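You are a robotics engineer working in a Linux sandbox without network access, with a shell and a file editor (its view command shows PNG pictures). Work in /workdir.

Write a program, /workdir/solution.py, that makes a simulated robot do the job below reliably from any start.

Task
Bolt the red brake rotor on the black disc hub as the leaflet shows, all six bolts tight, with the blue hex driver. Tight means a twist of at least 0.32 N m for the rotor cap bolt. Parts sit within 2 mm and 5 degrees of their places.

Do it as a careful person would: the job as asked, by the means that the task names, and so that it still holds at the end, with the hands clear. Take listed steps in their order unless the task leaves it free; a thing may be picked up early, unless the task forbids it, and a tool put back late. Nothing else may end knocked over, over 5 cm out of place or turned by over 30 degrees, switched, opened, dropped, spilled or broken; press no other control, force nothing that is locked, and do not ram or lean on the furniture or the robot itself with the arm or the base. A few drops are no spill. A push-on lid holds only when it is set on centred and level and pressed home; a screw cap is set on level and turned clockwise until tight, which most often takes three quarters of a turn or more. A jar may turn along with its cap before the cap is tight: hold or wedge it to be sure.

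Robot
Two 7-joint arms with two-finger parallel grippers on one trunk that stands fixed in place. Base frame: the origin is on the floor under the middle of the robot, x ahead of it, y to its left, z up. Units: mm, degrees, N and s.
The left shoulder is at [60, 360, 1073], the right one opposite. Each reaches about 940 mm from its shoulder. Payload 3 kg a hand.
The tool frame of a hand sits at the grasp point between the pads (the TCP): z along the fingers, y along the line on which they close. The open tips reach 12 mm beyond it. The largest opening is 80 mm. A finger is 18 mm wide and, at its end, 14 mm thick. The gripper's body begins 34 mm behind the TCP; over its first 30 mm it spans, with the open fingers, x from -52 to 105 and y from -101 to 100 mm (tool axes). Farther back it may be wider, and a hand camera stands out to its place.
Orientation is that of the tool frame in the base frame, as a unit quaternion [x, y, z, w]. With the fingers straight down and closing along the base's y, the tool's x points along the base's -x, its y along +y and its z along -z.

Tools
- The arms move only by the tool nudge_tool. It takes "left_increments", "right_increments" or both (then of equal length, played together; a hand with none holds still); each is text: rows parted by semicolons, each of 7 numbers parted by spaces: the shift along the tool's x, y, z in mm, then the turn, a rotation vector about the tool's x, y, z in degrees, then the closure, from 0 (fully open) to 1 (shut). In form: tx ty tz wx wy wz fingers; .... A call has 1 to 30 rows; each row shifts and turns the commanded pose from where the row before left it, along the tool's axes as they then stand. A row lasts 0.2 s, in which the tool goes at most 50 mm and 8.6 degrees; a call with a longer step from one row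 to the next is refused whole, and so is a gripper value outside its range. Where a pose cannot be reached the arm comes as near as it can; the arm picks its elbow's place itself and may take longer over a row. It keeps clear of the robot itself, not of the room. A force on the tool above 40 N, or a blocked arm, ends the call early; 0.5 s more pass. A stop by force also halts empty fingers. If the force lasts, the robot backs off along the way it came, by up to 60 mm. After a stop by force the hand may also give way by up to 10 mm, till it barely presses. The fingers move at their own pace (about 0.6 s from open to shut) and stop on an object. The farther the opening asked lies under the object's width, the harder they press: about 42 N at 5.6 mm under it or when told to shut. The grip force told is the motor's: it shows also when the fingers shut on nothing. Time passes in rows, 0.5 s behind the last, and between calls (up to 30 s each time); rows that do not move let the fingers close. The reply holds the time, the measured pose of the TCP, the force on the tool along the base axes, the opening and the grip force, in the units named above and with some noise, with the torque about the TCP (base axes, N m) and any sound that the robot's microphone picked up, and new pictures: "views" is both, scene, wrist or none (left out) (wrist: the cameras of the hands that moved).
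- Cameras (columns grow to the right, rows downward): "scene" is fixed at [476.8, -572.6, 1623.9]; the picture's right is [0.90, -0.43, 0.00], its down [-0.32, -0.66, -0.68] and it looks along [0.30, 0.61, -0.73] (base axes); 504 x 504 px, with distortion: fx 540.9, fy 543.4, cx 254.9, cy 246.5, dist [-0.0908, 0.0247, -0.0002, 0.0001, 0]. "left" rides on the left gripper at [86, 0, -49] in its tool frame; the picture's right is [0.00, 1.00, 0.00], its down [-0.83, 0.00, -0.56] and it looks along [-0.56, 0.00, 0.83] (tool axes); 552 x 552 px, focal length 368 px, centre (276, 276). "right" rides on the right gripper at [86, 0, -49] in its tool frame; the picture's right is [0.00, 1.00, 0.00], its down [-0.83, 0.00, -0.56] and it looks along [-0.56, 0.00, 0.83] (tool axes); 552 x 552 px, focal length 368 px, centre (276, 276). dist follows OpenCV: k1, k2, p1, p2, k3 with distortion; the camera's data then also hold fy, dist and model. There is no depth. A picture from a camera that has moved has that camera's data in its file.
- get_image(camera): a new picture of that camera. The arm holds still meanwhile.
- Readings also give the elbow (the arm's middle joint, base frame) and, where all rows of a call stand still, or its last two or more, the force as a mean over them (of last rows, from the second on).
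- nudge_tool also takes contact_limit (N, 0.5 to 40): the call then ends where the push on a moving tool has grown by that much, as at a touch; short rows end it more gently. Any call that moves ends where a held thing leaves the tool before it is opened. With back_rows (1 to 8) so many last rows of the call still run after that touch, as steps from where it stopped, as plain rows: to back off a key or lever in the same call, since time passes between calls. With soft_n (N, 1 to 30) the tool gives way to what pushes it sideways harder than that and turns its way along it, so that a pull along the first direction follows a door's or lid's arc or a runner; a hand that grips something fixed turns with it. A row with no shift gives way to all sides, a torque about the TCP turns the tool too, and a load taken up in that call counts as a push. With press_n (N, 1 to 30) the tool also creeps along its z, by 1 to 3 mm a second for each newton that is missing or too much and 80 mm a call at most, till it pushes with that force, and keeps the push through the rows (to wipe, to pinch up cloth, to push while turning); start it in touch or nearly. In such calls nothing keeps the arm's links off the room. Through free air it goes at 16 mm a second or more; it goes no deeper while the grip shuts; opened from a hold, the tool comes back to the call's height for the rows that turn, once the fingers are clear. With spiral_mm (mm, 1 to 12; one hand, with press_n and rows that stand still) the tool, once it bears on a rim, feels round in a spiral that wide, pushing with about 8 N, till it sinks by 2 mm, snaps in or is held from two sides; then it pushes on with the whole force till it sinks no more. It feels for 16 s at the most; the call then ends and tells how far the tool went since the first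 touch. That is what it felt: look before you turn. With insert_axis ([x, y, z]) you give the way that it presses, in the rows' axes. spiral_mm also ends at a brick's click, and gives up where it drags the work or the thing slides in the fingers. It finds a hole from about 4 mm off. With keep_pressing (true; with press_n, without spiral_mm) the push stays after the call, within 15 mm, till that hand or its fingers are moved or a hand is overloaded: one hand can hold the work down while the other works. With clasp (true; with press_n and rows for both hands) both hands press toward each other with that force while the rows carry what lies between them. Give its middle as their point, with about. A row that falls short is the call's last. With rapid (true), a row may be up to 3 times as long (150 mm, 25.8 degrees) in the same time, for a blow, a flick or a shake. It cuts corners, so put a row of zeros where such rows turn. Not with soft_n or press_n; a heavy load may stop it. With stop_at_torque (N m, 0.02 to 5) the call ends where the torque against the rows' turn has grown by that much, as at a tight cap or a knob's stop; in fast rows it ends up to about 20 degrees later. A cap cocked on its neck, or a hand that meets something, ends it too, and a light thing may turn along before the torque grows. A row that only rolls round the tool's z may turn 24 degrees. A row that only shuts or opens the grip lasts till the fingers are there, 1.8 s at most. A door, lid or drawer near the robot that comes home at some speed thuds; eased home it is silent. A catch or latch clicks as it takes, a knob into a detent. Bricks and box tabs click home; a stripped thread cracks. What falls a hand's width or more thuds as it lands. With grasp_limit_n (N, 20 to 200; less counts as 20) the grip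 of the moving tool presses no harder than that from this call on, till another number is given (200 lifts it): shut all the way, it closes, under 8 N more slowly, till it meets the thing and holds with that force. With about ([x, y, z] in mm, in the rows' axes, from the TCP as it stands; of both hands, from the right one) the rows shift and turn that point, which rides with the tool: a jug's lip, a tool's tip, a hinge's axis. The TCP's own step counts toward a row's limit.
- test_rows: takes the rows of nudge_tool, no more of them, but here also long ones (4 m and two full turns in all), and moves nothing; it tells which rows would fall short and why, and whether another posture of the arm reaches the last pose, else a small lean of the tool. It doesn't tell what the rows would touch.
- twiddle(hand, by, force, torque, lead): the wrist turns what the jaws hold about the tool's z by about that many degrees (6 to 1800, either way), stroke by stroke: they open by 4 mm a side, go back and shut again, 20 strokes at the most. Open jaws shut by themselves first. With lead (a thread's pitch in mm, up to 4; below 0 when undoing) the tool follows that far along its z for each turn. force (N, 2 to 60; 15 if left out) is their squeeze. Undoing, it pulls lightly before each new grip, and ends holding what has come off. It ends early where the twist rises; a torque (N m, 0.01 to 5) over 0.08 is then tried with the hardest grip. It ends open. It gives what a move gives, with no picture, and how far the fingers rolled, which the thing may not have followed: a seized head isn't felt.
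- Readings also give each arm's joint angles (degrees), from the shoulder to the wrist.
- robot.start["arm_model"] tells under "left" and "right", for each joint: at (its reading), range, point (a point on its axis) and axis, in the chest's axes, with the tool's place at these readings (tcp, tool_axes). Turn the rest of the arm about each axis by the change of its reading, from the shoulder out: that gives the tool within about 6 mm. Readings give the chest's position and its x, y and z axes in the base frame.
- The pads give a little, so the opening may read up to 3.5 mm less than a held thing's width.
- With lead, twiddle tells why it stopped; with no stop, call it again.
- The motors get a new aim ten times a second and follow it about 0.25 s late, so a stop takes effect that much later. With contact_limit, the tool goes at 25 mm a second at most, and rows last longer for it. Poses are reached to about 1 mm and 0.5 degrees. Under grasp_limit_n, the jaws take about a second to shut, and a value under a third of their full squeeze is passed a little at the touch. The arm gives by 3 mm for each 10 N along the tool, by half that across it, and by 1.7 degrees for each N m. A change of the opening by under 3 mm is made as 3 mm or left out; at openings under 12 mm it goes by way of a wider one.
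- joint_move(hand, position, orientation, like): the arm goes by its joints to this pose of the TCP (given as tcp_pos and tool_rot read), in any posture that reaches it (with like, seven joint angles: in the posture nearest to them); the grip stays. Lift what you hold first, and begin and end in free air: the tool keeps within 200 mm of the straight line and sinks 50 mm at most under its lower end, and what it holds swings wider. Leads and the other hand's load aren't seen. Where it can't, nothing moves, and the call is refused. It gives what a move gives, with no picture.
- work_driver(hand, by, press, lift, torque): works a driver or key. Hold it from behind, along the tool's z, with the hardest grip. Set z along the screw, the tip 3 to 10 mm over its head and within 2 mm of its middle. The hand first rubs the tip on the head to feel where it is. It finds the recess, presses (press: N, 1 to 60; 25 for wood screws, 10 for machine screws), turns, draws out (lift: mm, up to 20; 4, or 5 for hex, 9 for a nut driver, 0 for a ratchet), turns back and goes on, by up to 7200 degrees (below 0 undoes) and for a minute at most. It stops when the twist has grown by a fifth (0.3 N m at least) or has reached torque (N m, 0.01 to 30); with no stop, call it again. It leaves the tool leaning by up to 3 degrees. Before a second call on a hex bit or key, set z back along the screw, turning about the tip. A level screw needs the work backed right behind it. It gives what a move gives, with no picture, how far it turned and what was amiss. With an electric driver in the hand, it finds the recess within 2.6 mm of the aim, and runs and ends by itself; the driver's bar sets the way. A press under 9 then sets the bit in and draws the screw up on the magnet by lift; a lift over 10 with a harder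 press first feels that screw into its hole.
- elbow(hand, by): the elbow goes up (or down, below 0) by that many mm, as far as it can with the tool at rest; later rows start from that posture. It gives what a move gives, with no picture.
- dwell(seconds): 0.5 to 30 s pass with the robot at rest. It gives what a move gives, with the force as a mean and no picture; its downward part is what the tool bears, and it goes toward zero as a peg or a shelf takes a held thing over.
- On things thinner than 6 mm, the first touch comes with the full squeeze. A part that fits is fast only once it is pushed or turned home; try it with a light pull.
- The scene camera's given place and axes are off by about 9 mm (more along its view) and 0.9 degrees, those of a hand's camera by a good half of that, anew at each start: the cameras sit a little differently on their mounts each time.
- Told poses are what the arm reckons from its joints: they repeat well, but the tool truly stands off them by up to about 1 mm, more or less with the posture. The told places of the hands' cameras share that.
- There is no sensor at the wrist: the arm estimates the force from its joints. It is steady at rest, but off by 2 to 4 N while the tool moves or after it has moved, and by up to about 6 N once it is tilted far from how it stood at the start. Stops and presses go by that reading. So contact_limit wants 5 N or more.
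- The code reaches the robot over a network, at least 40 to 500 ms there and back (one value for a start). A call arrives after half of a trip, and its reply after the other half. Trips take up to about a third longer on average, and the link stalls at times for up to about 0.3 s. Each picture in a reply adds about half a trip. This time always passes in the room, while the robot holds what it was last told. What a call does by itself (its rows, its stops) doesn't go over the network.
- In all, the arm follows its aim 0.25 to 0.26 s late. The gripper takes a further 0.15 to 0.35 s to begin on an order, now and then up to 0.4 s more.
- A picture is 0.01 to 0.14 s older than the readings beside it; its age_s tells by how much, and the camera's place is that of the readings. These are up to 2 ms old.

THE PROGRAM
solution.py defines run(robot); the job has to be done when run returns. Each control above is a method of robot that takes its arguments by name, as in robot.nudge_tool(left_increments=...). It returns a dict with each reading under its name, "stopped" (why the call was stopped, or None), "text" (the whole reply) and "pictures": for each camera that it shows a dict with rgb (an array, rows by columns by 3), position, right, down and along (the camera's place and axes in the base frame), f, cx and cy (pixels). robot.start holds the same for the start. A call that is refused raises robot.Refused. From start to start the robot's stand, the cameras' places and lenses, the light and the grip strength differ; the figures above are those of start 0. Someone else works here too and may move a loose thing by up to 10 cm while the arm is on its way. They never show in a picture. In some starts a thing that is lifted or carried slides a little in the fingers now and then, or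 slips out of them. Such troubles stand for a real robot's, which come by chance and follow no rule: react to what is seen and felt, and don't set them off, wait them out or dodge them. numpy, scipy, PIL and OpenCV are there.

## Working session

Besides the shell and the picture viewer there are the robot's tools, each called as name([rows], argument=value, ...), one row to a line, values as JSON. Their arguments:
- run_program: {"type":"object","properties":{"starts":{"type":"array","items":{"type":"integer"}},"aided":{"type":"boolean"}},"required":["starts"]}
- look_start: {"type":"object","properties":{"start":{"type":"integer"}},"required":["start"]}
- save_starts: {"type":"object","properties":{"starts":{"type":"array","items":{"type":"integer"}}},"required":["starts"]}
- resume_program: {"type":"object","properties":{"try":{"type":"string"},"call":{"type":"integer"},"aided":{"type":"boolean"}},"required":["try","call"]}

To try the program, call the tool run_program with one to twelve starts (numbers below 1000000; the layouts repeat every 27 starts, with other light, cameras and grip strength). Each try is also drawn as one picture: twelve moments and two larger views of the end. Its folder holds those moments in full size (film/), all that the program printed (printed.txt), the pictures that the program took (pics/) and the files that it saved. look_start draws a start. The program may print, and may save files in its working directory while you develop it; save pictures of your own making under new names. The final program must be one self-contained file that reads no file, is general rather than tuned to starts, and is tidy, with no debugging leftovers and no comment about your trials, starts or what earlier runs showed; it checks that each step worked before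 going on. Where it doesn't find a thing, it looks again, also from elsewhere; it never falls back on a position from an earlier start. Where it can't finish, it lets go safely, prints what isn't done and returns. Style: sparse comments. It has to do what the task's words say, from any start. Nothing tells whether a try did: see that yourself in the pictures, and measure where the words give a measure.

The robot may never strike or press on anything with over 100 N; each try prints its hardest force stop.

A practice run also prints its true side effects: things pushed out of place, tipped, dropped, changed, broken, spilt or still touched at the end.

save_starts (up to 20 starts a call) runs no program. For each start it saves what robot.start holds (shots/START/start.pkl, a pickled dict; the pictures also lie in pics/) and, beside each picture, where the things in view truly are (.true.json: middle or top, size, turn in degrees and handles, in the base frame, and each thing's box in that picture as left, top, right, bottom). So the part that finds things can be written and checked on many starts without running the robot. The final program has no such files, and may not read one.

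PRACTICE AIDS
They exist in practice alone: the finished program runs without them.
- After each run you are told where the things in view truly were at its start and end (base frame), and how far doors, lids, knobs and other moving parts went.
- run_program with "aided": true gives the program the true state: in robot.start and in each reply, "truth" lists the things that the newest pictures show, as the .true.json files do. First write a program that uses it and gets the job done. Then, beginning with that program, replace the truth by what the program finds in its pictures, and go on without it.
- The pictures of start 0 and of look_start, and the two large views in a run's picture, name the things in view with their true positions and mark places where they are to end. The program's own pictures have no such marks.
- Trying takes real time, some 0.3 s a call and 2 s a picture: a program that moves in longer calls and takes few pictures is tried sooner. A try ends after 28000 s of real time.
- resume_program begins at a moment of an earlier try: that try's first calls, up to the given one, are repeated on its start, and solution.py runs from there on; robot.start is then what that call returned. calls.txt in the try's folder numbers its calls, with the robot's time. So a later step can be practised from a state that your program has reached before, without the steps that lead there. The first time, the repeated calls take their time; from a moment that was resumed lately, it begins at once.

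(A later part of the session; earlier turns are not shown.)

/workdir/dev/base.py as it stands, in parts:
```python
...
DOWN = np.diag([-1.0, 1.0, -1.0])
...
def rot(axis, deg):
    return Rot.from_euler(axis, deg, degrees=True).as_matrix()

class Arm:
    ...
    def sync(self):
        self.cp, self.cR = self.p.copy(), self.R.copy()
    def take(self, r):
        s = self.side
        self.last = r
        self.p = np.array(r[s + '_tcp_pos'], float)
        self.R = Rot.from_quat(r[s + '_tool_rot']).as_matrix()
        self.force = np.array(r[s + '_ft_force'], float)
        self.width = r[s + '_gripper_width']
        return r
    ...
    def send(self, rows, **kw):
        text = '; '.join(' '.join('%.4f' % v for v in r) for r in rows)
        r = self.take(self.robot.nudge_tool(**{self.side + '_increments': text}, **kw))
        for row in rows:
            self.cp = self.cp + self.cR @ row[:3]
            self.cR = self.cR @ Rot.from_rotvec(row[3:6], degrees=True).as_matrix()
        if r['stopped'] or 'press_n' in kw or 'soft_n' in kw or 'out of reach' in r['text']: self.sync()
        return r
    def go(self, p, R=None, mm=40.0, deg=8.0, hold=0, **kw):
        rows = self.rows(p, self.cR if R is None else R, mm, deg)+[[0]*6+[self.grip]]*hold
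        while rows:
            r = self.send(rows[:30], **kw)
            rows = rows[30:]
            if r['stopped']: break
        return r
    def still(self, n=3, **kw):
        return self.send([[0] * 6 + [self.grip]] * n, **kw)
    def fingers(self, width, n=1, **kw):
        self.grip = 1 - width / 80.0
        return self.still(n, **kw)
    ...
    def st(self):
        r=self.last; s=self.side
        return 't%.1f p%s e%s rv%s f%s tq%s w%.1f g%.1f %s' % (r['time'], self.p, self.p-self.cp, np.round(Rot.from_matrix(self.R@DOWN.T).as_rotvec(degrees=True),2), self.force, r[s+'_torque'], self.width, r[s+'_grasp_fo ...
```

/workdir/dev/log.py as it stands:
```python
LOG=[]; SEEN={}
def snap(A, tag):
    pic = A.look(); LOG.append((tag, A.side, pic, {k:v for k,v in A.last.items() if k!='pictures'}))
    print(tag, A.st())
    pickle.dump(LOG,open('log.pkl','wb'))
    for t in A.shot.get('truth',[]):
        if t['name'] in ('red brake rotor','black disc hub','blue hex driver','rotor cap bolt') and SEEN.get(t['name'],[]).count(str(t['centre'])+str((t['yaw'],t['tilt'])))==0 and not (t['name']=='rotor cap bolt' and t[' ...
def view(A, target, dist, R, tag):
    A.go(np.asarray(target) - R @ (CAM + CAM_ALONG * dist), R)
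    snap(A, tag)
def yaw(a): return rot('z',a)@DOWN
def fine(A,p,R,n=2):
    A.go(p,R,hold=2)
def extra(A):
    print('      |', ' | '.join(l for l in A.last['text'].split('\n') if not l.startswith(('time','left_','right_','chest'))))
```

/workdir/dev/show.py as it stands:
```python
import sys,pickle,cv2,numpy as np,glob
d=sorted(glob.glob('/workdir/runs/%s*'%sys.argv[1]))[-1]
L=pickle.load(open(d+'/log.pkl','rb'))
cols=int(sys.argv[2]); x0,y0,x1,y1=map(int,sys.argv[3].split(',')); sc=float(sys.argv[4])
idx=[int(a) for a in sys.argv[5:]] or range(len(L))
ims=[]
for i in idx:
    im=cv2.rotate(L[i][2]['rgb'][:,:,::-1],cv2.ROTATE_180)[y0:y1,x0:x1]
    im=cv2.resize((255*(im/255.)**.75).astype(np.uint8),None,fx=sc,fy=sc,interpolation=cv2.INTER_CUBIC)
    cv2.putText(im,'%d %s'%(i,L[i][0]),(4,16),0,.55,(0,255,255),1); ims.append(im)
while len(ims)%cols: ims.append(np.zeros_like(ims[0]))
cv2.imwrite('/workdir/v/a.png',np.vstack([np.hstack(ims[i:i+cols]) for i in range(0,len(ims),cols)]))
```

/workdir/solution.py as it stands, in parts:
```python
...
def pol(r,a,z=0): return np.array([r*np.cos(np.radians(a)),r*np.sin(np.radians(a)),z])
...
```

```bash
cd /workdir; python3 dev/show.py 010 3 0,0,552,400 0.9; tail -1 runs/010*/calls.txt
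```

```text
21 33.0 s nudge_tool
```

View /workdir/v/a.png

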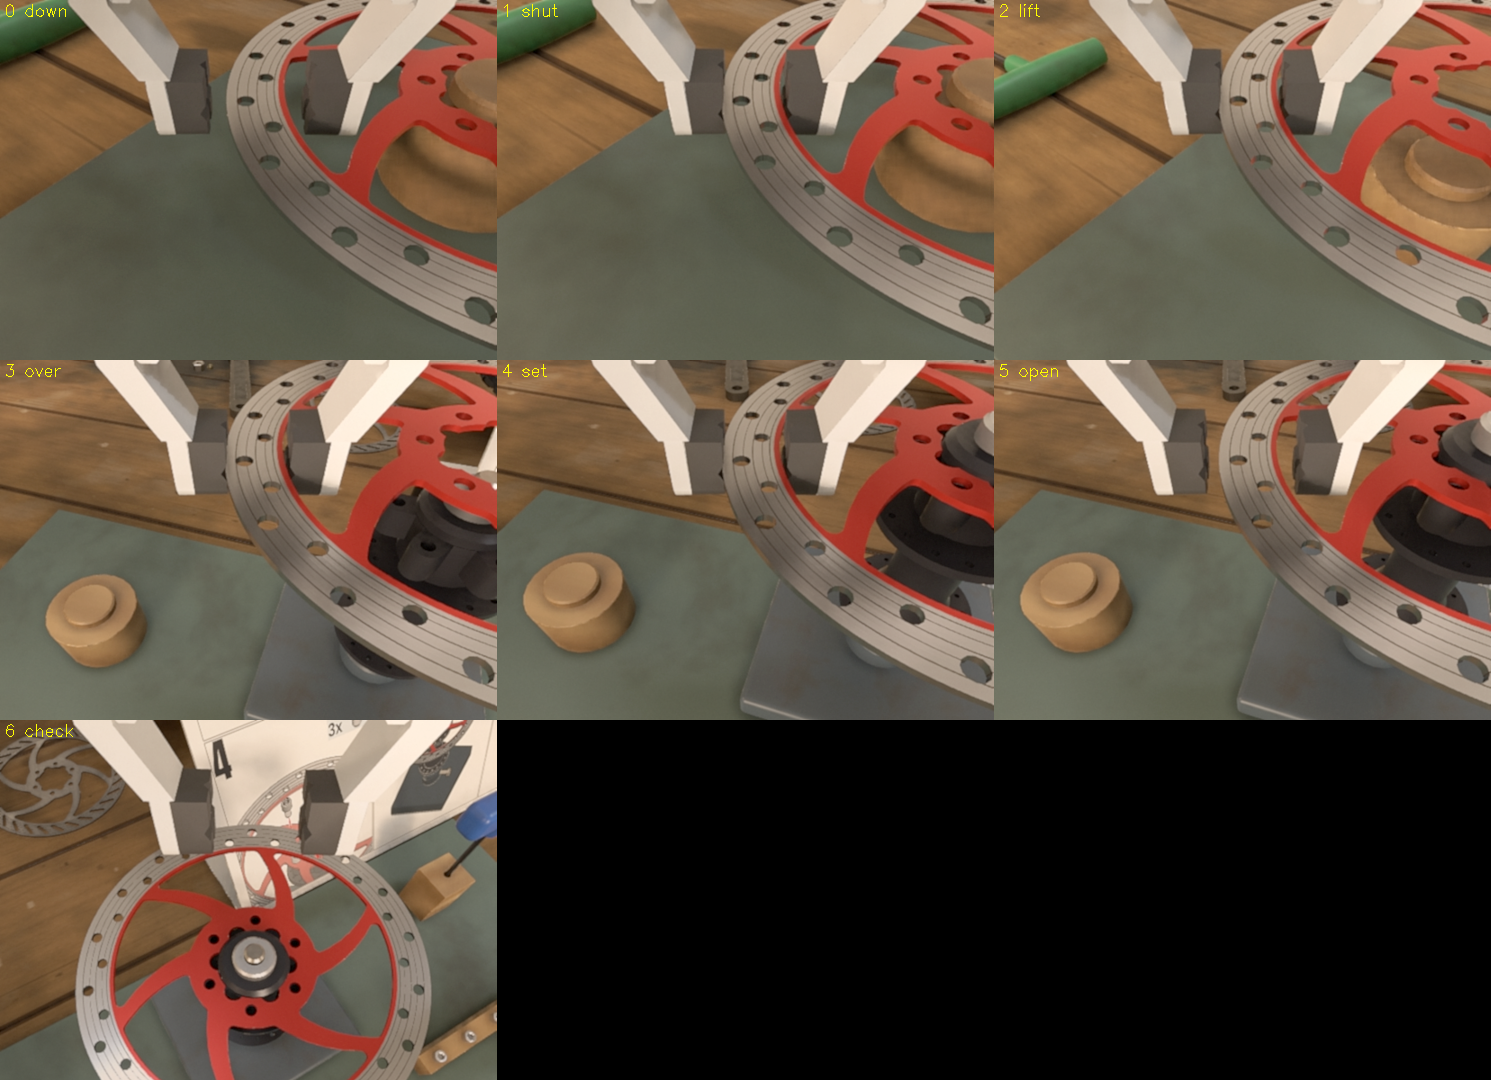

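```bash
cd /workdir; echo 'def pol(r,a,z=0): return np.array([r*np.cos(np.radians(a)),r*np.sin(np.radians(a)),z])' >> dev/log.py; cat > dev/e5.py <<'EOF'
def run(robot):
    L, R = Arm(robot, 'left'), Arm(robot, 'right')
    hub=np.array([685,20,930.])
    b=np.array([590,-220,827.])
    R.grip=1-18/80
    R.go(b+[0,0,120], yaw(90))
    fine(R,b+[0,0,25], yaw(90)); snap(R,'over')
    R.go(b+[0,0,10], mm=1.5, contact_limit=5); print(R.st())
    R.go(R.cp+[0,0,.7]); snap(R,'down')
    R.fingers(0,3); snap(R,'shut')
    R.go(R.cp+[0,0,20], mm=4); snap(R,'lift')
    R.go(R.cp+[0,0,130])
    h=hub+pol(22,-93)
    R.go(h+[0,0,50], yaw(87))
    fine(R,h+[0,0,26], yaw(87)); snap(R,'over')
    R.go(h+[0,0,14], mm=.7, contact_limit=5); snap(R,'touch')
    R.still(3,press_n=8,spiral_mm=2); snap(R,'spiral'); extra(R)
    R.still(3); print(R.st())
    R.fingers(14,3); snap(R,'open')
    R.go(R.cp+[0,0,25], mm=4); snap(R,'up')
    view(R,h,130,rot('z',30)@rot('y',-25)@DOWN,'check')
EOF
cat dev/base.py dev/log.py dev/e5.py > solution.py
```

```text
(no output)
```

resume_program(try="010_start1", call=21, aided=true)

```text
start 1: the program ran to its end; ended at 70 s after 25 calls; force stops 0; side effects: none; picture: runs/011_start1/film.png
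truly, at the start (base frame, mm): red brake rotor middle [660.0, 190.0, 838.0], turned -70.0 degrees; rotor cap bolt middle [590.0, -80.0, 825.0], turned -90.0 degrees; rotor cap bolt middle [590.0, -136.0, 825.0], turned -90.0 degrees; rotor cap bolt middle [590.0, -164.0, 825.0], turned -90.0 degrees; rotor cap bolt middle [590.0, -192.0, 825.0], turned -90.0 degrees; rotor cap bolt middle [590.0, -220.0, 825.0], turned -90.0 degrees; blue hex driver middle [700.0, -170.0, 871.0], turned -90.0 degrees; rotor leaflet middle [860.0, -230.0, 933.0], turned -90.0 degrees; black disc hub middle [685.0, 20.0, 877.0], turned -90.0 degrees; rotor job board middle [640.0, 20.0, 824.0], turned -90.0 degrees; green star driver middle [630.0, 479.0, 806.0], turned -90.0 degrees
truly, at the end (base frame, mm): red brake rotor middle [685.0, 20.0, 931.0], turned -90.0 degrees; rotor cap bolt middle [590.0, -80.0, 825.0], turned -90.0 degrees; rotor cap bolt middle [684.0, -2.0, 936.0], turned -94.0 degrees; black disc hub middle [685.0, 20.0, 877.0], turned -90.0 degrees; blue hex driver middle [700.0, -170.0, 871.0], turned -90.0 degrees; rotor job board middle [640.0, 20.0, 824.0], turned -90.0 degrees; rotor leaflet middle [860.0, -230.0, 933.0], turned -90.0 degrees; green star driver middle [630.0, 479.0, 806.0], turned -90.0 degrees; slotted brake rotor middle [1025.0, 75.0, 801.0], turned -80.0 degrees
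over t38.6 p[ 589.8 -220.3  852.7] e[-0.2 -0.3  0.7] rv[-0.38 -0.13 89.92] f[ 1.3 -0.1 -0.2] tq[0.05, -0.01, 0.08] w18.4 g0.0 
     red brake rotor [685.0, 20.0, 931.0] -90.0 0 [930.0, 932.0]
     blue hex driver [700.0, -170.0, 871.0] -90.0 0 [809.0, 933.0]
     black disc hub [685.0, 20.0, 877.0] -90.0 0 [809.0, 945.0]
t41.7 p[ 590.2 -220.3  838. ] e[ 0.2 -0.3  1. ] rv[-0.38 -0.13 89.92] f[ 1.  -0.7  1.4] tq[0.21, 0.1, 0.11] w18.4 g0.1 
down t42.7 p[ 590.2 -220.3  838.1] e[ 0.2 -0.3  0.4] rv[-0.38 -0.13 89.92] f[ 0.9 -0.7  1.2] tq[0.21, 0.08, 0.11] w18.4 g0.1 
shut t44.7 p[ 589.5 -220.4  838. ] e[-0.5 -0.4  0.3] rv[-0.38  0.   90.  ] f[-1.9 -1.   1.4] tq[0.21, 0.1, 0.06] w13.9 g35.2 
lift t46.8 p[ 590.4 -220.7  858.8] e[ 0.4 -0.7  1.1] rv[-0.38 -0.13 89.92] f[ 0.2 -0.2 -1.2] tq[0.08, 0.07, -0.18] w7.1 g35.3 
     rotor cap bolt [591.0, -220.0, 845.0] -90.0 0 [839.0, 852.0]
over t52.0 p[683.   -2.5 957.6] e[-0.85 -0.53  1.6 ] rv[-0.38 -0.13 87.  ] f[ 0.4 -0.8 -0.3] tq[0.21, -0.02, 0.11] w7.1 g34.9 
     rotor cap bolt [684.0, -2.0, 944.0] -93.0 0 [938.0, 951.0]
touch t55.6 p[683.3  -2.5 949.3] e[0. 0. 0.] rv[-0.38 -0.13 87.  ] f[ 0.5 -1.  -0.3] tq[0.12, 0.09, 0.15] w7.1 g34.8 stopped in row 13 (right hand): the force on the tool changed by as much as was asked; the
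     rotor cap bolt [684.0, -2.0, 936.0] -93.0 0 [929.0, 942.0]
spiral t60.4 p[683.2  -2.6 949.2] e[0. 0. 0.] rv[-0.38 -1.01 87.08] f[ 1.9 -0.7 -0.5] tq[0.19, 0.11, 0.13] w7.1 g34.9 stopped in row 3 (right hand): it sank and bears again, or is held from two sides; the com
     rotor cap bolt [684.0, -2.0, 936.0] -94.0 0 [929.0, 942.0]
      | right joints allow a turn about the tool's z of: [190.0, -170.0] | the right tool went since the first touch: [-0.1, -0.1, 0.0] | stopped in row 3 (right hand): it sank and bears again, or is held from two sides; the commanded pose is now the measured one
t62.2 p[683.2  -2.6 949.2] e[0. 0. 0.] rv[-0.38 -1.01 87.08] f[ 1.6 -0.6 -0.1] tq[0.17, 0.08, 0.13] w7.1 g34.5 
open t63.9 p[683.2  -2.5 949.3] e[0.  0.1 0.1] rv[-0.38 -1.01 87.08] f[ 1.  -0.9 -0.2] tq[0.17, 0.06, 0.14] w14.3 g0.2 
up t66.5 p[683.3  -3.  974.7] e[ 0.1 -0.4  0.5] rv[-0.38 -1.01 87.08] f[ 0.6 -0.4  0.2] tq[0.06, 0.08, -0.17] w14.3 g0.0 
check t69.2 p[672.9  -8.9 988.7] e[ 0.27 -0.45  0.11] rv[  6.78 -24.3   29.56] f[ 1.   0.4 -0.2] tq[-0.1, 0.02, -0.05] w14.3 g0.0
```

```bash
cd /workdir; python3 dev/show.py 011 3 126,60,426,330 1.6; tail -1 runs/011*/calls.txt
```

```text
46 69.4 s get_image
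```

View /workdir/v/a.png

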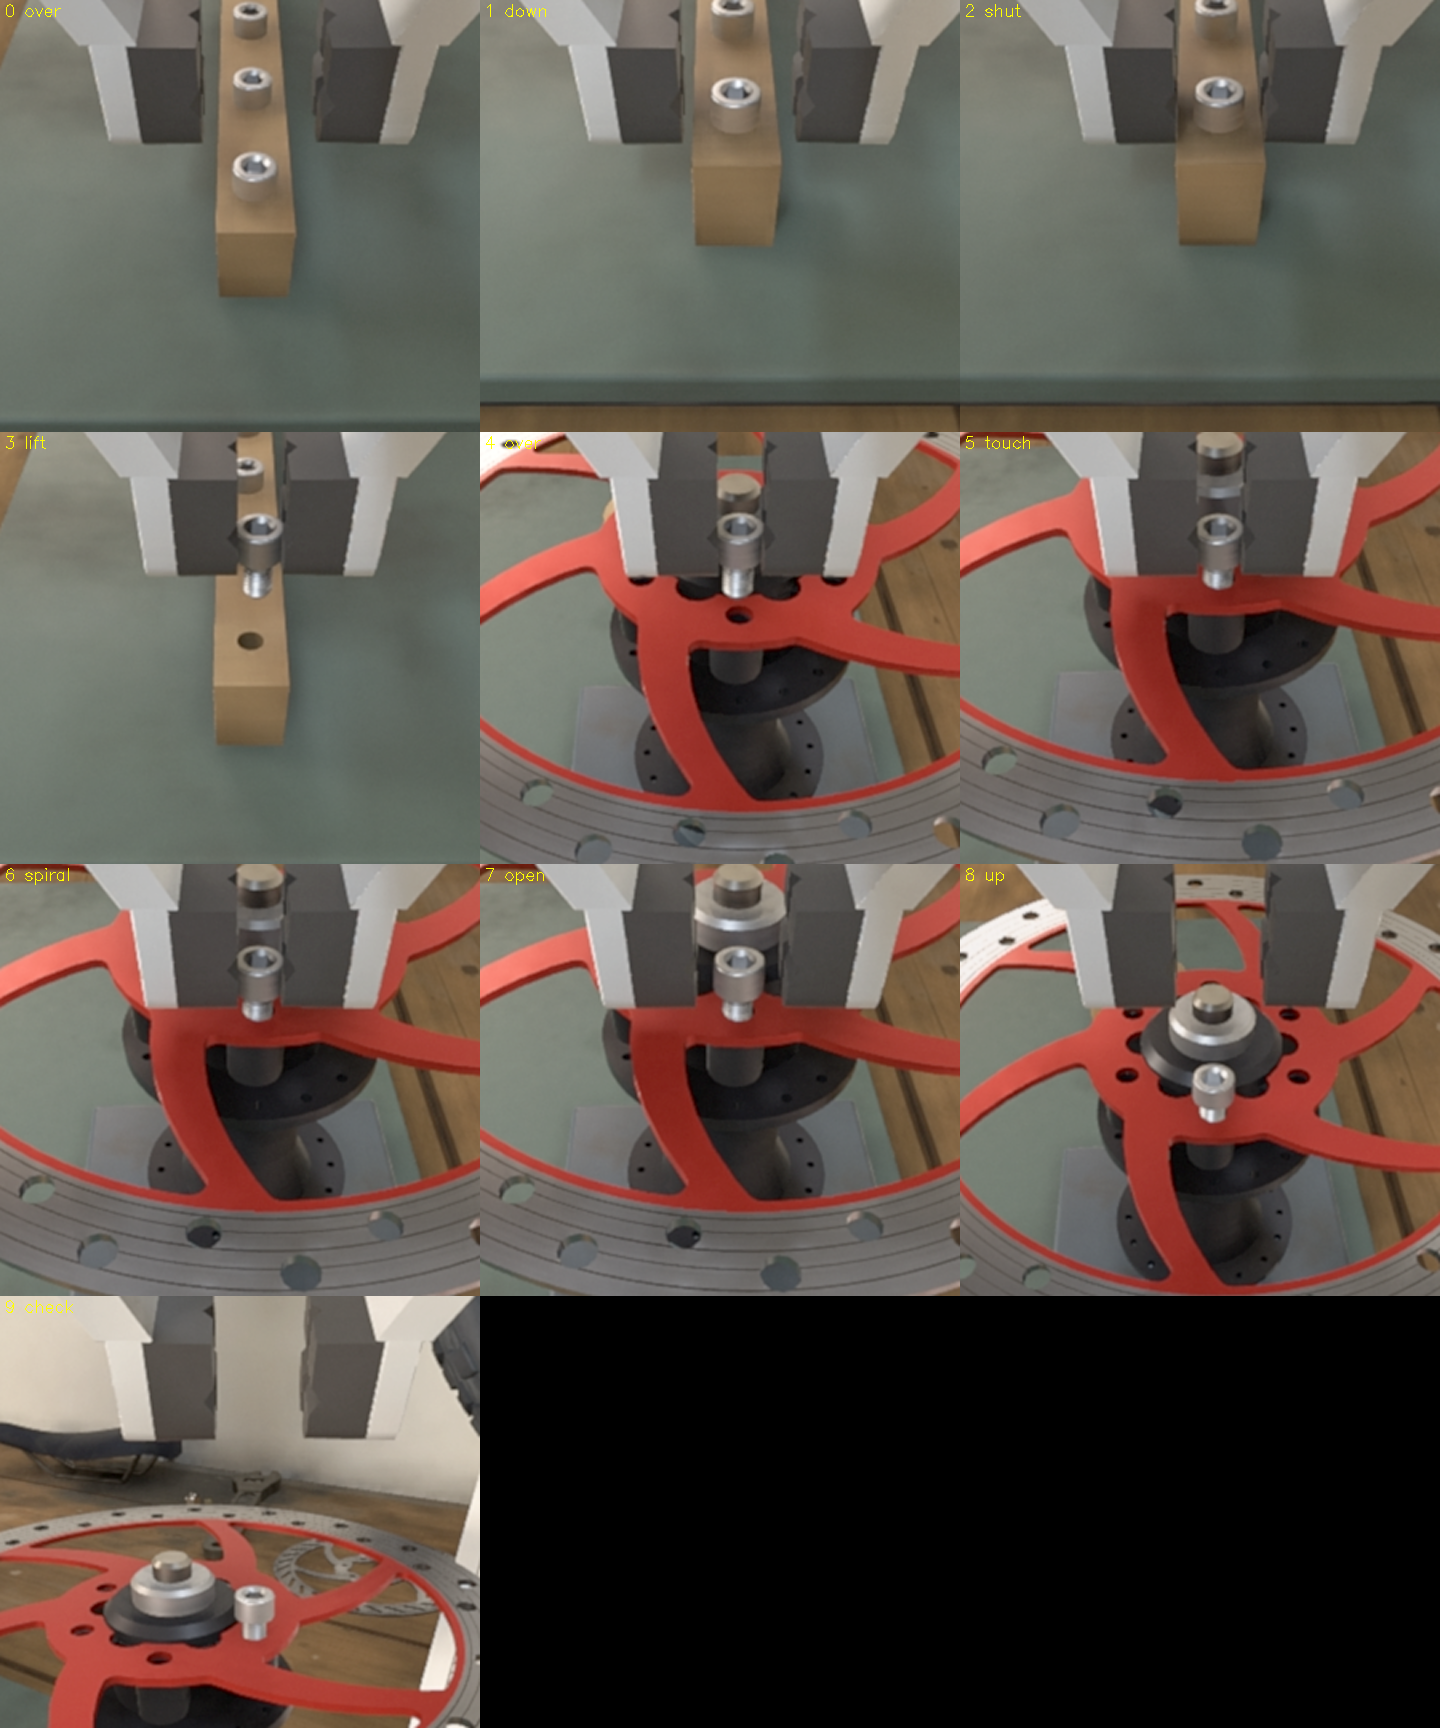

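```bash
cd /workdir; cat > dev/e6.py <<'EOF'
def run(robot):
    L, R = Arm(robot, 'left'), Arm(robot, 'right')
    hub=np.array([684.5,19.6,930.])
    d=np.array([699.5,-170.3,924.])
    R.grip=1-40/80
    R.go(R.cp+[-20,-30,40])
    R.go(d+[0,0,90], yaw(90))
    fine(R,d+[0,0,40], yaw(90)); snap(R,'over')
    R.go(d, mm=5, contact_limit=8); snap(R,'down')
    R.fingers(0,3); snap(R,'shut')
    R.go(R.cp+[0,0,55], mm=6); snap(R,'lift')
    R.go(R.cp+[0,0,110])
    h=hub+pol(22,-93)
    R.go(h+[0,0,160], yaw(40))
    fine(R,h+[0,0,12+115+5], yaw(40)); snap(R,'over')
    for i in range(3):
        R.take(robot.work_driver(hand='right',by=3000,press=10,lift=5,torque=0.5)); R.sync(); extra(R); snap(R,'drv')
        if 'twist' in R.last['text'] or 'torque h' in R.last['text']: break
        fine(R,h+[0,0,12+115+3], yaw(40))
    R.go(R.cp+[0,0,25], mm=4); snap(R,'up')
EOF
cat dev/base.py dev/log.py dev/e6.py > solution.py
```

```text
(no output)
```

resume_program(try="011_start1", call=45, aided=true)

```text
start 1: the program ran to its end; ended at 274 s after 25 calls; force stops 0; side effects: blue driver is still touched; picture: runs/012_start1/film.png
truly, at the start (base frame, mm): red brake rotor middle [660.0, 190.0, 838.0], turned -70.0 degrees; rotor cap bolt middle [590.0, -80.0, 825.0], turned -90.0 degrees; rotor cap bolt middle [590.0, -136.0, 825.0], turned -90.0 degrees; rotor cap bolt middle [590.0, -164.0, 825.0], turned -90.0 degrees; rotor cap bolt middle [590.0, -192.0, 825.0], turned -90.0 degrees; rotor cap bolt middle [590.0, -220.0, 825.0], turned -90.0 degrees; blue hex driver middle [700.0, -170.0, 871.0], turned -90.0 degrees; rotor leaflet middle [860.0, -230.0, 933.0], turned -90.0 degrees; black disc hub middle [685.0, 20.0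, 877.0], turned -90.0 degrees; rotor job board middle [640.0, 20.0, 824.0], turned -90.0 degrees; green star driver middle [630.0, 479.0, 806.0], turned -90.0 degrees
truly, at the end (base frame, mm): red brake rotor middle [685.0, 20.0, 931.0], turned -90.0 degrees; rotor cap bolt middle [590.0, -80.0, 825.0], turned -90.0 degrees; rotor cap bolt middle [590.0, -108.0, 825.0], turned -90.0 degrees; rotor cap bolt middle [590.0, -136.0, 825.0], turned -90.0 degrees; rotor cap bolt middle [684.0, -2.0, 932.0], turned -87.0 degrees; blue hex driver middle [684.0, -2.0, 1032.0], turned -140.0 degrees; black disc hub middle [685.0, 20.0, 877.0], turned -90.0 degrees; rotor job board middle [640.0, 20.0, 824.0], turned -90.0 degrees; green star driver middle [630.0, 479.0, 806.0], turned -90.0 degrees; rotor leaflet middle [860.0, -230.0, 933.0], turned -90.0 degrees
over t74.4 p[ 699.3 -170.2  964.8] e[-0.2  0.1  0.8] rv[-0.25  0.13 89.92] f[ 1.3 -0.2  0.3] tq[0.18, 0.06, 0.13] w40.1 g0.1 
     red brake rotor [685.0, 20.0, 931.0] -90.0 0 [930.0, 932.0]
     blue hex driver [700.0, -170.0, 871.0] -90.0 0 [809.0, 933.0]
     black disc hub [685.0, 20.0, 877.0] -90.0 0 [809.0, 945.0]
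down t77.1 p[ 699.4 -170.3  925.7] e[-0.1  0.   1.7] rv[-0.25  0.13 89.92] f[ 1.3 -0.2  0.1] tq[0.18, 0.11, 0.08] w40.1 g0.1 
shut t79.2 p[ 699.3 -170.4  925.2] e[-0.2 -0.1  1.2] rv[-0.25  0.13 89.92] f[ 1.3 -0.6  0.1] tq[0.15, 0.12, 0.0] w17.0 g34.6 
lift t82.3 p[ 699.1 -170.3  980. ] e[-0.4  0.   1. ] rv[-0.25  0.13 89.92] f[ 0.4 -1.6 -1.5] tq[0.27, 0.04, -0.24] w17.0 g34.9 
     rotor cap bolt [684.0, -2.0, 936.0] -94.0 0 [929.0, 942.0]
     blue hex driver [700.0, -170.0, 926.0] -90.0 0 [864.0, 988.0]
over t87.5 p[ 683.2   -2.1 1061.8] e[-0.15  0.27 -0.2 ] rv[-0.47  0.   39.77] f[ 0.9 -0.4  0.2] tq[0.19, 0.01, -0.04] w17.0 g35.1 
     blue hex driver [684.0, -2.0, 1008.0] -140.0 0 [945.0, 1070.0]
      | turned: 672.0
drv t145.6 p[ 682.7   -1.3 1059.9] e[0. 0. 0.] rv[ -0.12   0.24 -61.34] f[ 1.7  0.8 -0.6] tq[0.09, 0.12, -0.18] w17.0 g34.9 
     rotor cap bolt [684.0, -2.0, 934.0] -40.0 0 [928.0, 941.0]
     blue hex driver [684.0, -2.0, 1006.0] 119.0 0 [944.0, 1068.0]
      | turned: 894.0
drv t212.2 p[ 682.7   -2.3 1056.9] e[0. 0. 0.] rv[  0.12   0.24 -65.  ] f[ 0.7 -0.3 -1.3] tq[0.08, 0.03, -0.26] w17.0 g34.9 
     rotor cap bolt [684.0, -2.0, 932.0] 139.0 0 [926.0, 939.0]
     blue hex driver [684.0, -3.0, 1003.0] 115.0 0 [941.0, 1066.0]
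      | turned: 61.0
drv t267.5 p[ 683.1   -2.7 1057.6] e[0. 0. 0.] rv[  0.36   0.48 -62.93] f[ 1.1 -0.7 -0.3] tq[0.14, 0.14, -0.15] w17.0 g34.7 
     rotor cap bolt [684.0, -2.0, 932.0] -87.0 0 [925.0, 938.0]
     blue hex driver [684.0, -3.0, 1004.0] 117.0 0 [942.0, 1066.0]
up t273.8 p[ 683.5   -2.2 1085.3] e[0.15 0.17 0.3 ] rv[ 0.    0.   40.24] f[ 0.6  0.2 -2.1] tq[0.11, 0.04, -0.14] w17.0 g34.8 
     blue hex driver [684.0, -2.0, 1032.0] -140.0 0 [969.0, 1094.0]
```

```bash
cd /workdir; python3 dev/show.py 012 4 126,0,426,450 1.3; tail -12 runs/012*/calls.txt
```

```text
59 87.7 s get_image
60 145.6 s work_driver
61 145.8 s get_image
62 149.7 s nudge_tool
63 212.2 s work_driver
64 212.4 s get_image
65 216.5 s nudge_tool
66 267.5 s work_driver
67 267.8 s get_image
68 271.6 s nudge_tool
69 273.8 s nudge_tool
70 274.0 s get_image
```

View /workdir/v/a.png

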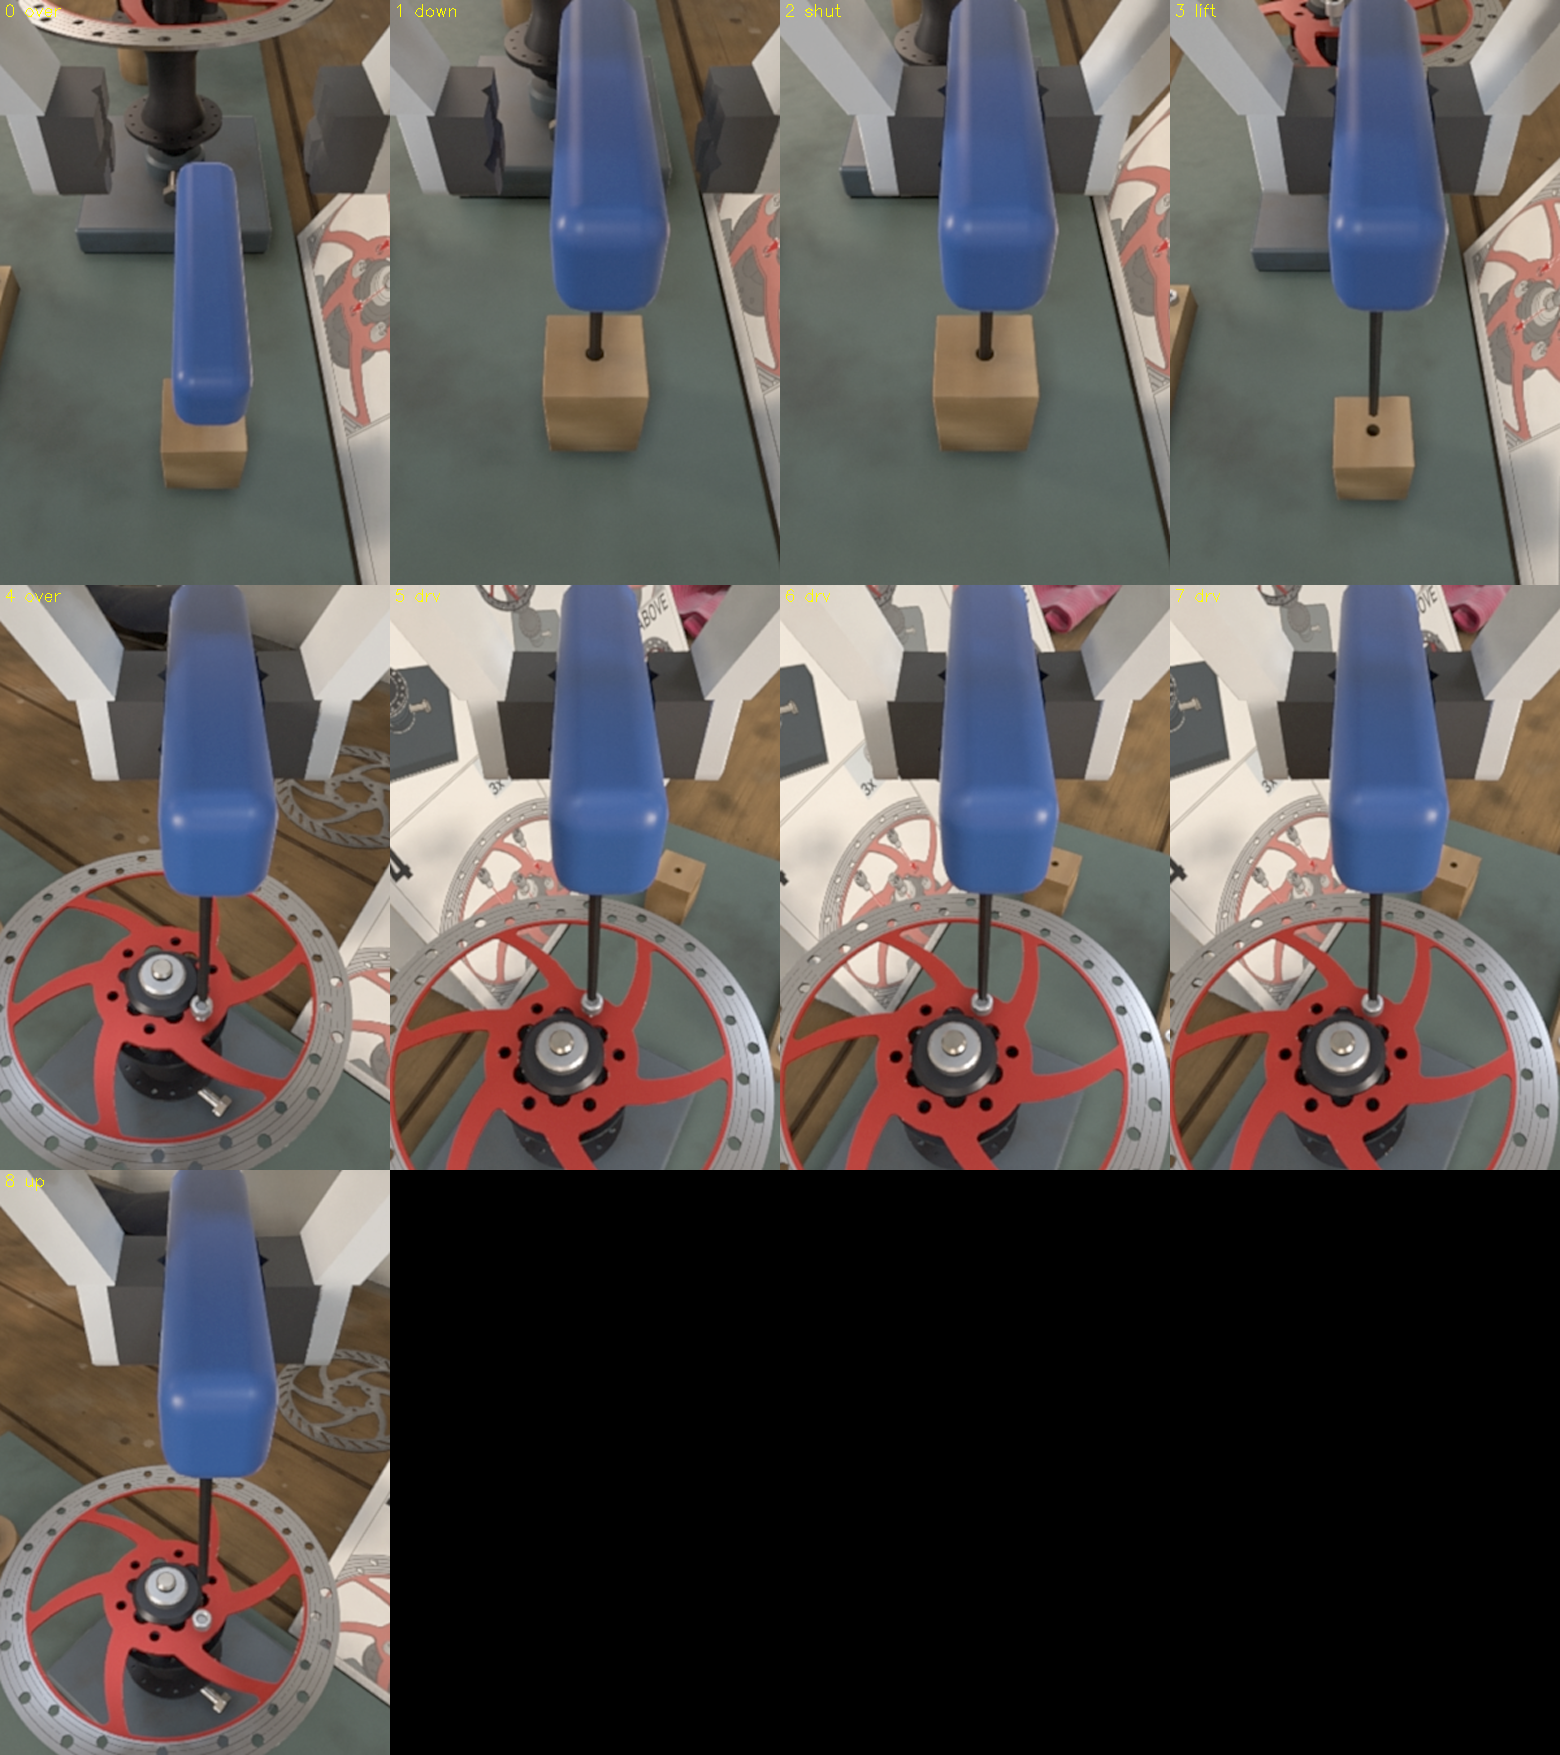

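```bash
cd /workdir; cat > dev/e7.py <<'EOF'
def run(robot):
    L, R = Arm(robot, 'left'), Arm(robot, 'right')
    h=np.array([683.2,-2.2,942+116.])
    def roll(deg,step=24,dz=0,hold=0,**kw):
        n=int(np.ceil(abs(deg)/step)); return R.send([[0,0,dz/n,0,0,deg/n,1]]*n+[[0,0,0,0,0,0,1]]*hold,**kw)
    def pr(t): print(t,R.st(),R.last['right_joint angles'][6])
    R.go(h+[0,0,4],yaw(40)); roll(-175); pr('back'); extra(R)
    R.go(h+[0,0,4],yaw(215),hold=2); snap(R,'start')
    for k in range(3):
        R.go(R.cp*[1,1,0]+[0,0,h[2]-8],mm=1.5,contact_limit=5); pr('touch')
        for i in range(3):
            roll(20,10,press_n=6); pr(' press')
        roll(120,24,press_n=6); pr(' fast')
        roll(120,24); pr(' fast')
        snap(R,'end')
        R.go(h+[0,0,3],hold=1); pr('up')
        roll(-300); R.go(h+[0,0,3],yaw(215)); pr('back')
EOF
cat dev/base.py dev/log.py dev/e7.py > solution.py
```

```text
(no output)
```

resume_program(try="012_start1", call=58, aided=true)

```text
start 1: the program ran to its end; ended at 139 s after 34 calls; force stops 0; side effects: blue driver is still touched; picture: runs/013_start1/film.png
truly, at the start (base frame, mm): red brake rotor middle [660.0, 190.0, 838.0], turned -70.0 degrees; rotor cap bolt middle [590.0, -80.0, 825.0], turned -90.0 degrees; rotor cap bolt middle [590.0, -136.0, 825.0], turned -90.0 degrees; rotor cap bolt middle [590.0, -164.0, 825.0], turned -90.0 degrees; rotor cap bolt middle [590.0, -192.0, 825.0], turned -90.0 degrees; rotor cap bolt middle [590.0, -220.0, 825.0], turned -90.0 degrees; blue hex driver middle [700.0, -170.0, 871.0], turned -90.0 degrees; rotor leaflet middle [860.0, -230.0, 933.0], turned -90.0 degrees; black disc hub middle [685.0, 20.0, 877.0], turned -90.0 degrees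; rotor job board middle [640.0, 20.0, 824.0], turned -90.0 degrees; green star driver middle [630.0, 479.0, 806.0], turned -90.0 degrees
truly, at the end (base frame, mm): red brake rotor middle [685.0, 20.0, 931.0], turned -90.0 degrees; rotor cap bolt middle [590.0, -136.0, 825.0], turned -90.0 degrees; rotor cap bolt middle [590.0, -164.0, 825.0], turned -90.0 degrees; rotor cap bolt middle [590.0, -192.0, 825.0], turned -90.0 degrees; rotor cap bolt middle [684.0, -2.0, 934.0], turned 132.0 degrees; blue hex driver middle [683.0, -1.0, 1004.0], turned 35.0 degrees; black disc hub middle [685.0, 20.0, 877.0], turned -90.0 degrees; rotor job board middle [640.0, 20.0, 824.0], turned -90.0 degrees; green star driver middle [630.0, 479.0, 806.0], turned -90.0 degrees; rotor leaflet middle [860.0, -230.0, 933.0], turned -90.0 degrees; slotted brake rotor middle [1025.0, 75.0, 801.0], turned -80.0 degrees
 p[ 682.9   -1.6 1054.3] e[0. 0. 0.] rv[ -0.88   0.18 175.18] f[ 0.9 -1.3  5.6] tq[-0.05, 0.03, -0.02] w17.0 g35.3  -137.9
 press t113.5 p[ 682.8   -1.6 1054.3] e[0. 0. 0.] rv[ -0.95   0.16 155.18] f[ 0.  -1.4  5.2] tq[-0.09, 0.01, 0.06] w17.0 g34.8  -118.8
 fast t115.8 p[ 683.    -1.7 1054.1] e[0. 0. 0.] rv[-0.35  0.   35.17] f[-0.3 -2.   4.3] tq[-0.21, 0.09, -0.16] w17.0 g34.7  -4.0
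 fast t117.5 p[ 682.7   -1.8 1053.9] e[-0.3 -0.1 -0.2] rv[  0.25  -0.25 -84.73] f[ 0.3 -0.4  5.2] tq[0.0, 0.05, 0.01] w17.0 g34.8  111.0
end t117.5 p[ 682.7   -1.8 1053.9] e[-0.3 -0.1 -0.2] rv[  0.25  -0.25 -84.73] f[ 0.3 -0.4  5.2] tq[0.0, 0.05, 0.01] w17.0 g34.8 
     rotor cap bolt [684.0, -2.0, 934.0] 70.0 0 [928.0, 941.0]
     blue hex driver [683.0, -2.0, 1000.0] 95.0 0 [938.0, 1062.0]
up t119.0 p[ 683.3   -2.8 1057.9] e[ 0.1 -0.6 -3.1] rv[  0.13  -0.13 -84.57] f[ 0.5  0.6 -1.2] tq[-0.02, 0.06, -0.23] w17.0 g35.1  110.8
back t123.6 p[ 683.4   -2.3 1058. ] e[ 0.2 -0.1 -3. ] rv[   0.3     0.76 -144.83] f[ 0.   0.3 -0.1] tq[0.05, -0.05, -0.05] w17.0 g35.2  -176.5
touch t125.8 p[ 683.2   -2.6 1054. ] e[0. 0. 0.] rv[   0.3     0.76 -144.83] f[ 0.3 -0.1  0.6] tq[0.13, 0.0, 0.06] w17.0 g35.0 stopped in row 7 (right hand): the force on the tool changed by as much as was asked; the  -176.4
 press t126.9 p[ 683.1   -2.6 1053.9] e[0. 0. 0.] rv[   0.5     0.67 -164.82] f[-0.5 -0.1  3.6] tq[0.05, 0.03, 0.22] w17.0 g35.4  -157.3
 press t128.0 p[ 683.    -2.4 1053.9] e[0. 0. 0.] rv[ -0.7   -0.53 175.07] f[ 1.1 -2.5  4. ] tq[0.0, 0.13, 0.06] w17.0 g34.3  -138.0
 press t129.2 p[ 683.4   -2.8 1053.8] e[0. 0. 0.] rv[ -0.16  -0.64 155.18] f[ 0.5 -0.9  6.4] tq[-0.11, 0.1, 0.03] w17.0 g34.9  -119.2
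 fast t131.4 p[ 683.4   -2.9 1053.5] e[0. 0. 0.] rv[ 0.35 -0.12 35.17] f[-0.2 -1.7  5.5] tq[-0.27, 0.02, 0.07] w17.0 g34.7  -4.3
 fast t133.1 p[ 683.3   -2.6 1053.3] e[-0.1  0.3 -0.2] rv[  0.25   0.25 -84.73] f[ 1.  -0.6  5. ] tq[-0.17, 0.24, -0.05] w17.0 g35.0  110.7
end t133.1 p[ 683.3   -2.6 1053.3] e[-0.1  0.3 -0.2] rv[  0.25   0.25 -84.73] f[ 1.  -0.6  5. ] tq[-0.17, 0.24, -0.05] w17.0 g35.0 
     rotor cap bolt [684.0, -2.0, 934.0] 132.0 0 [927.0, 940.0]
     blue hex driver [684.0, -3.0, 999.0] 95.0 1 [937.0, 1062.0]
up t134.6 p[ 682.6   -1.9 1057. ] e[-0.6  0.3 -4. ] rv[  0.5    0.25 -84.73] f[ 1.3  1.  -0.4] tq[0.02, -0.03, -0.2] w17.0 g34.9  110.7
back t139.1 p[ 683.3   -1.6 1057.9] e[ 0.1  0.6 -3.1] rv[  -0.      0.61 -144.98] f[-0.4 -0.2 -1.3] tq[0.02, -0.03, 0.15] w17.0 g35.3  -176.2
```

```bash
cd /workdir; head -16 runs/013*/printed.txt
```

```text
back t90.8 p[ 683.3   -2.1 1061.9] e[ 0.1  0.1 -0.1] rv[   0.15    0.15 -145.56] f[1.2 0.1 0.1] tq[0.18, 0.12, -0.01] w17.0 g34.4  -176.1
      | right joints allow a turn about the tool's z of: [310.0, -40.0]
start t92.2 p[ 683.7   -2.2 1062.5] e[0.5 0.  0.5] rv[   0.15    0.3  -144.98] f[ 1.3 -0.1 -0.4] tq[0.12, 0.15, -0.04] w17.0 g35.2 
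     red brake rotor [685.0, 20.0, 931.0] -90.0 0 [930.0, 932.0]
     rotor cap bolt [684.0, -2.0, 936.0] -94.0 0 [929.0, 942.0]
     blue hex driver [683.0, -2.0, 1008.0] 35.0 0 [946.0, 1070.0]
     black disc hub [685.0, 20.0, 877.0] -90.0 0 [809.0, 945.0]
touch t94.7 p[ 683.6   -2.2 1057. ] e[0. 0. 0.] rv[   0.15    0.3  -144.98] f[1.9 0.2 0.8] tq[0.11, 0.09, 0.1] w17.0 g35.5 stopped in row 7 (right hand): the force on the tool changed by as much as was asked; the  -176.6
 press t95.8 p[ 683.1   -2.2 1057. ] e[0. 0. 0.] rv[   0.67   -0.   -165.05] f[ 2.6 -1.2  4.1] tq[0.1, -0.06, -0.02] w17.0 g35.2  -157.2
 press t96.9 p[ 683.3   -2.  1055.1] e[0. 0. 0.] rv[ -0.53   0.   174.96] f[ 1.3 -1.1  4.8] tq[-0.09, 0.08, 0.0] w17.0 g35.1  -138.0
 press t98.1 p[ 683.6   -2.5 1055.1] e[0. 0. 0.] rv[ -0.16  -0.16 154.59] f[ 0.6 -2.2  5.6] tq[-0.17, -0.01, 0.0] w17.0 g34.5  -118.8
 fast t100.3 p[ 683.4   -2.4 1054.9] e[0. 0. 0.] rv[ 0.    0.23 34.8 ] f[ 0.6 -3.7  5.1] tq[0.04, 0.18, -0.08] w17.0 g35.5  -4.0
 fast t102.0 p[ 683.    -2.  1054.6] e[-0.4  0.4 -0.3] rv[  0.13   0.13 -85.06] f[ 0.3 -0.1  4.6] tq[0.02, -0.04, 0.0] w17.0 g34.9  110.9
end t102.0 p[ 683.    -2.  1054.6] e[-0.4  0.4 -0.3] rv[  0.13   0.13 -85.06] f[ 0.3 -0.1  4.6] tq[0.02, -0.04, 0.0] w17.0 g34.9 
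     rotor cap bolt [684.0, -2.0, 935.0] 6.0 0 [929.0, 942.0]
     blue hex driver [684.0, -2.0, 1000.0] 95.0 0 [938.0, 1063.0]
```

```bash
cd /workdir; cat > dev/e8.py <<'EOF'
def run(robot):
    L, R = Arm(robot, 'left'), Arm(robot, 'right')
    def roll(deg,step=24,dz=0,pre=[],hold=0,**kw):
        n=int(np.ceil(abs(deg)/step)); return R.send(pre+[[0,0,dz/n,0,0,deg/n,1]]*n+[[0,0,0,0,0,0,1]]*hold,**kw)
    def pr(t): print(t,R.st(),R.last['right_joint angles'][6])
    Z=[0,0,0,0,0,0,1]
    for k in range(7):
        r=roll(300,20,pre=[Z]*3,press_n=6,stop_at_torque=0.3); pr('fwd')
        if r['stopped']: break
        roll(-300,pre=[[0,0,-7,0,0,0,1],Z]); pr('back')
    extra(R); snap(R,'stop')
    R.still(3); pr('still')
    for i in range(14):
        roll(3,3,hold=3); pr('step'); extra(R) if 'sound' in R.last['text'] else 0
        if i%2: snap(R,'s')
EOF
cat dev/base.py dev/log.py dev/e8.py > solution.py; tail -1 runs/013*/calls.txt
```

```text
92 139.1 s nudge_tool
```

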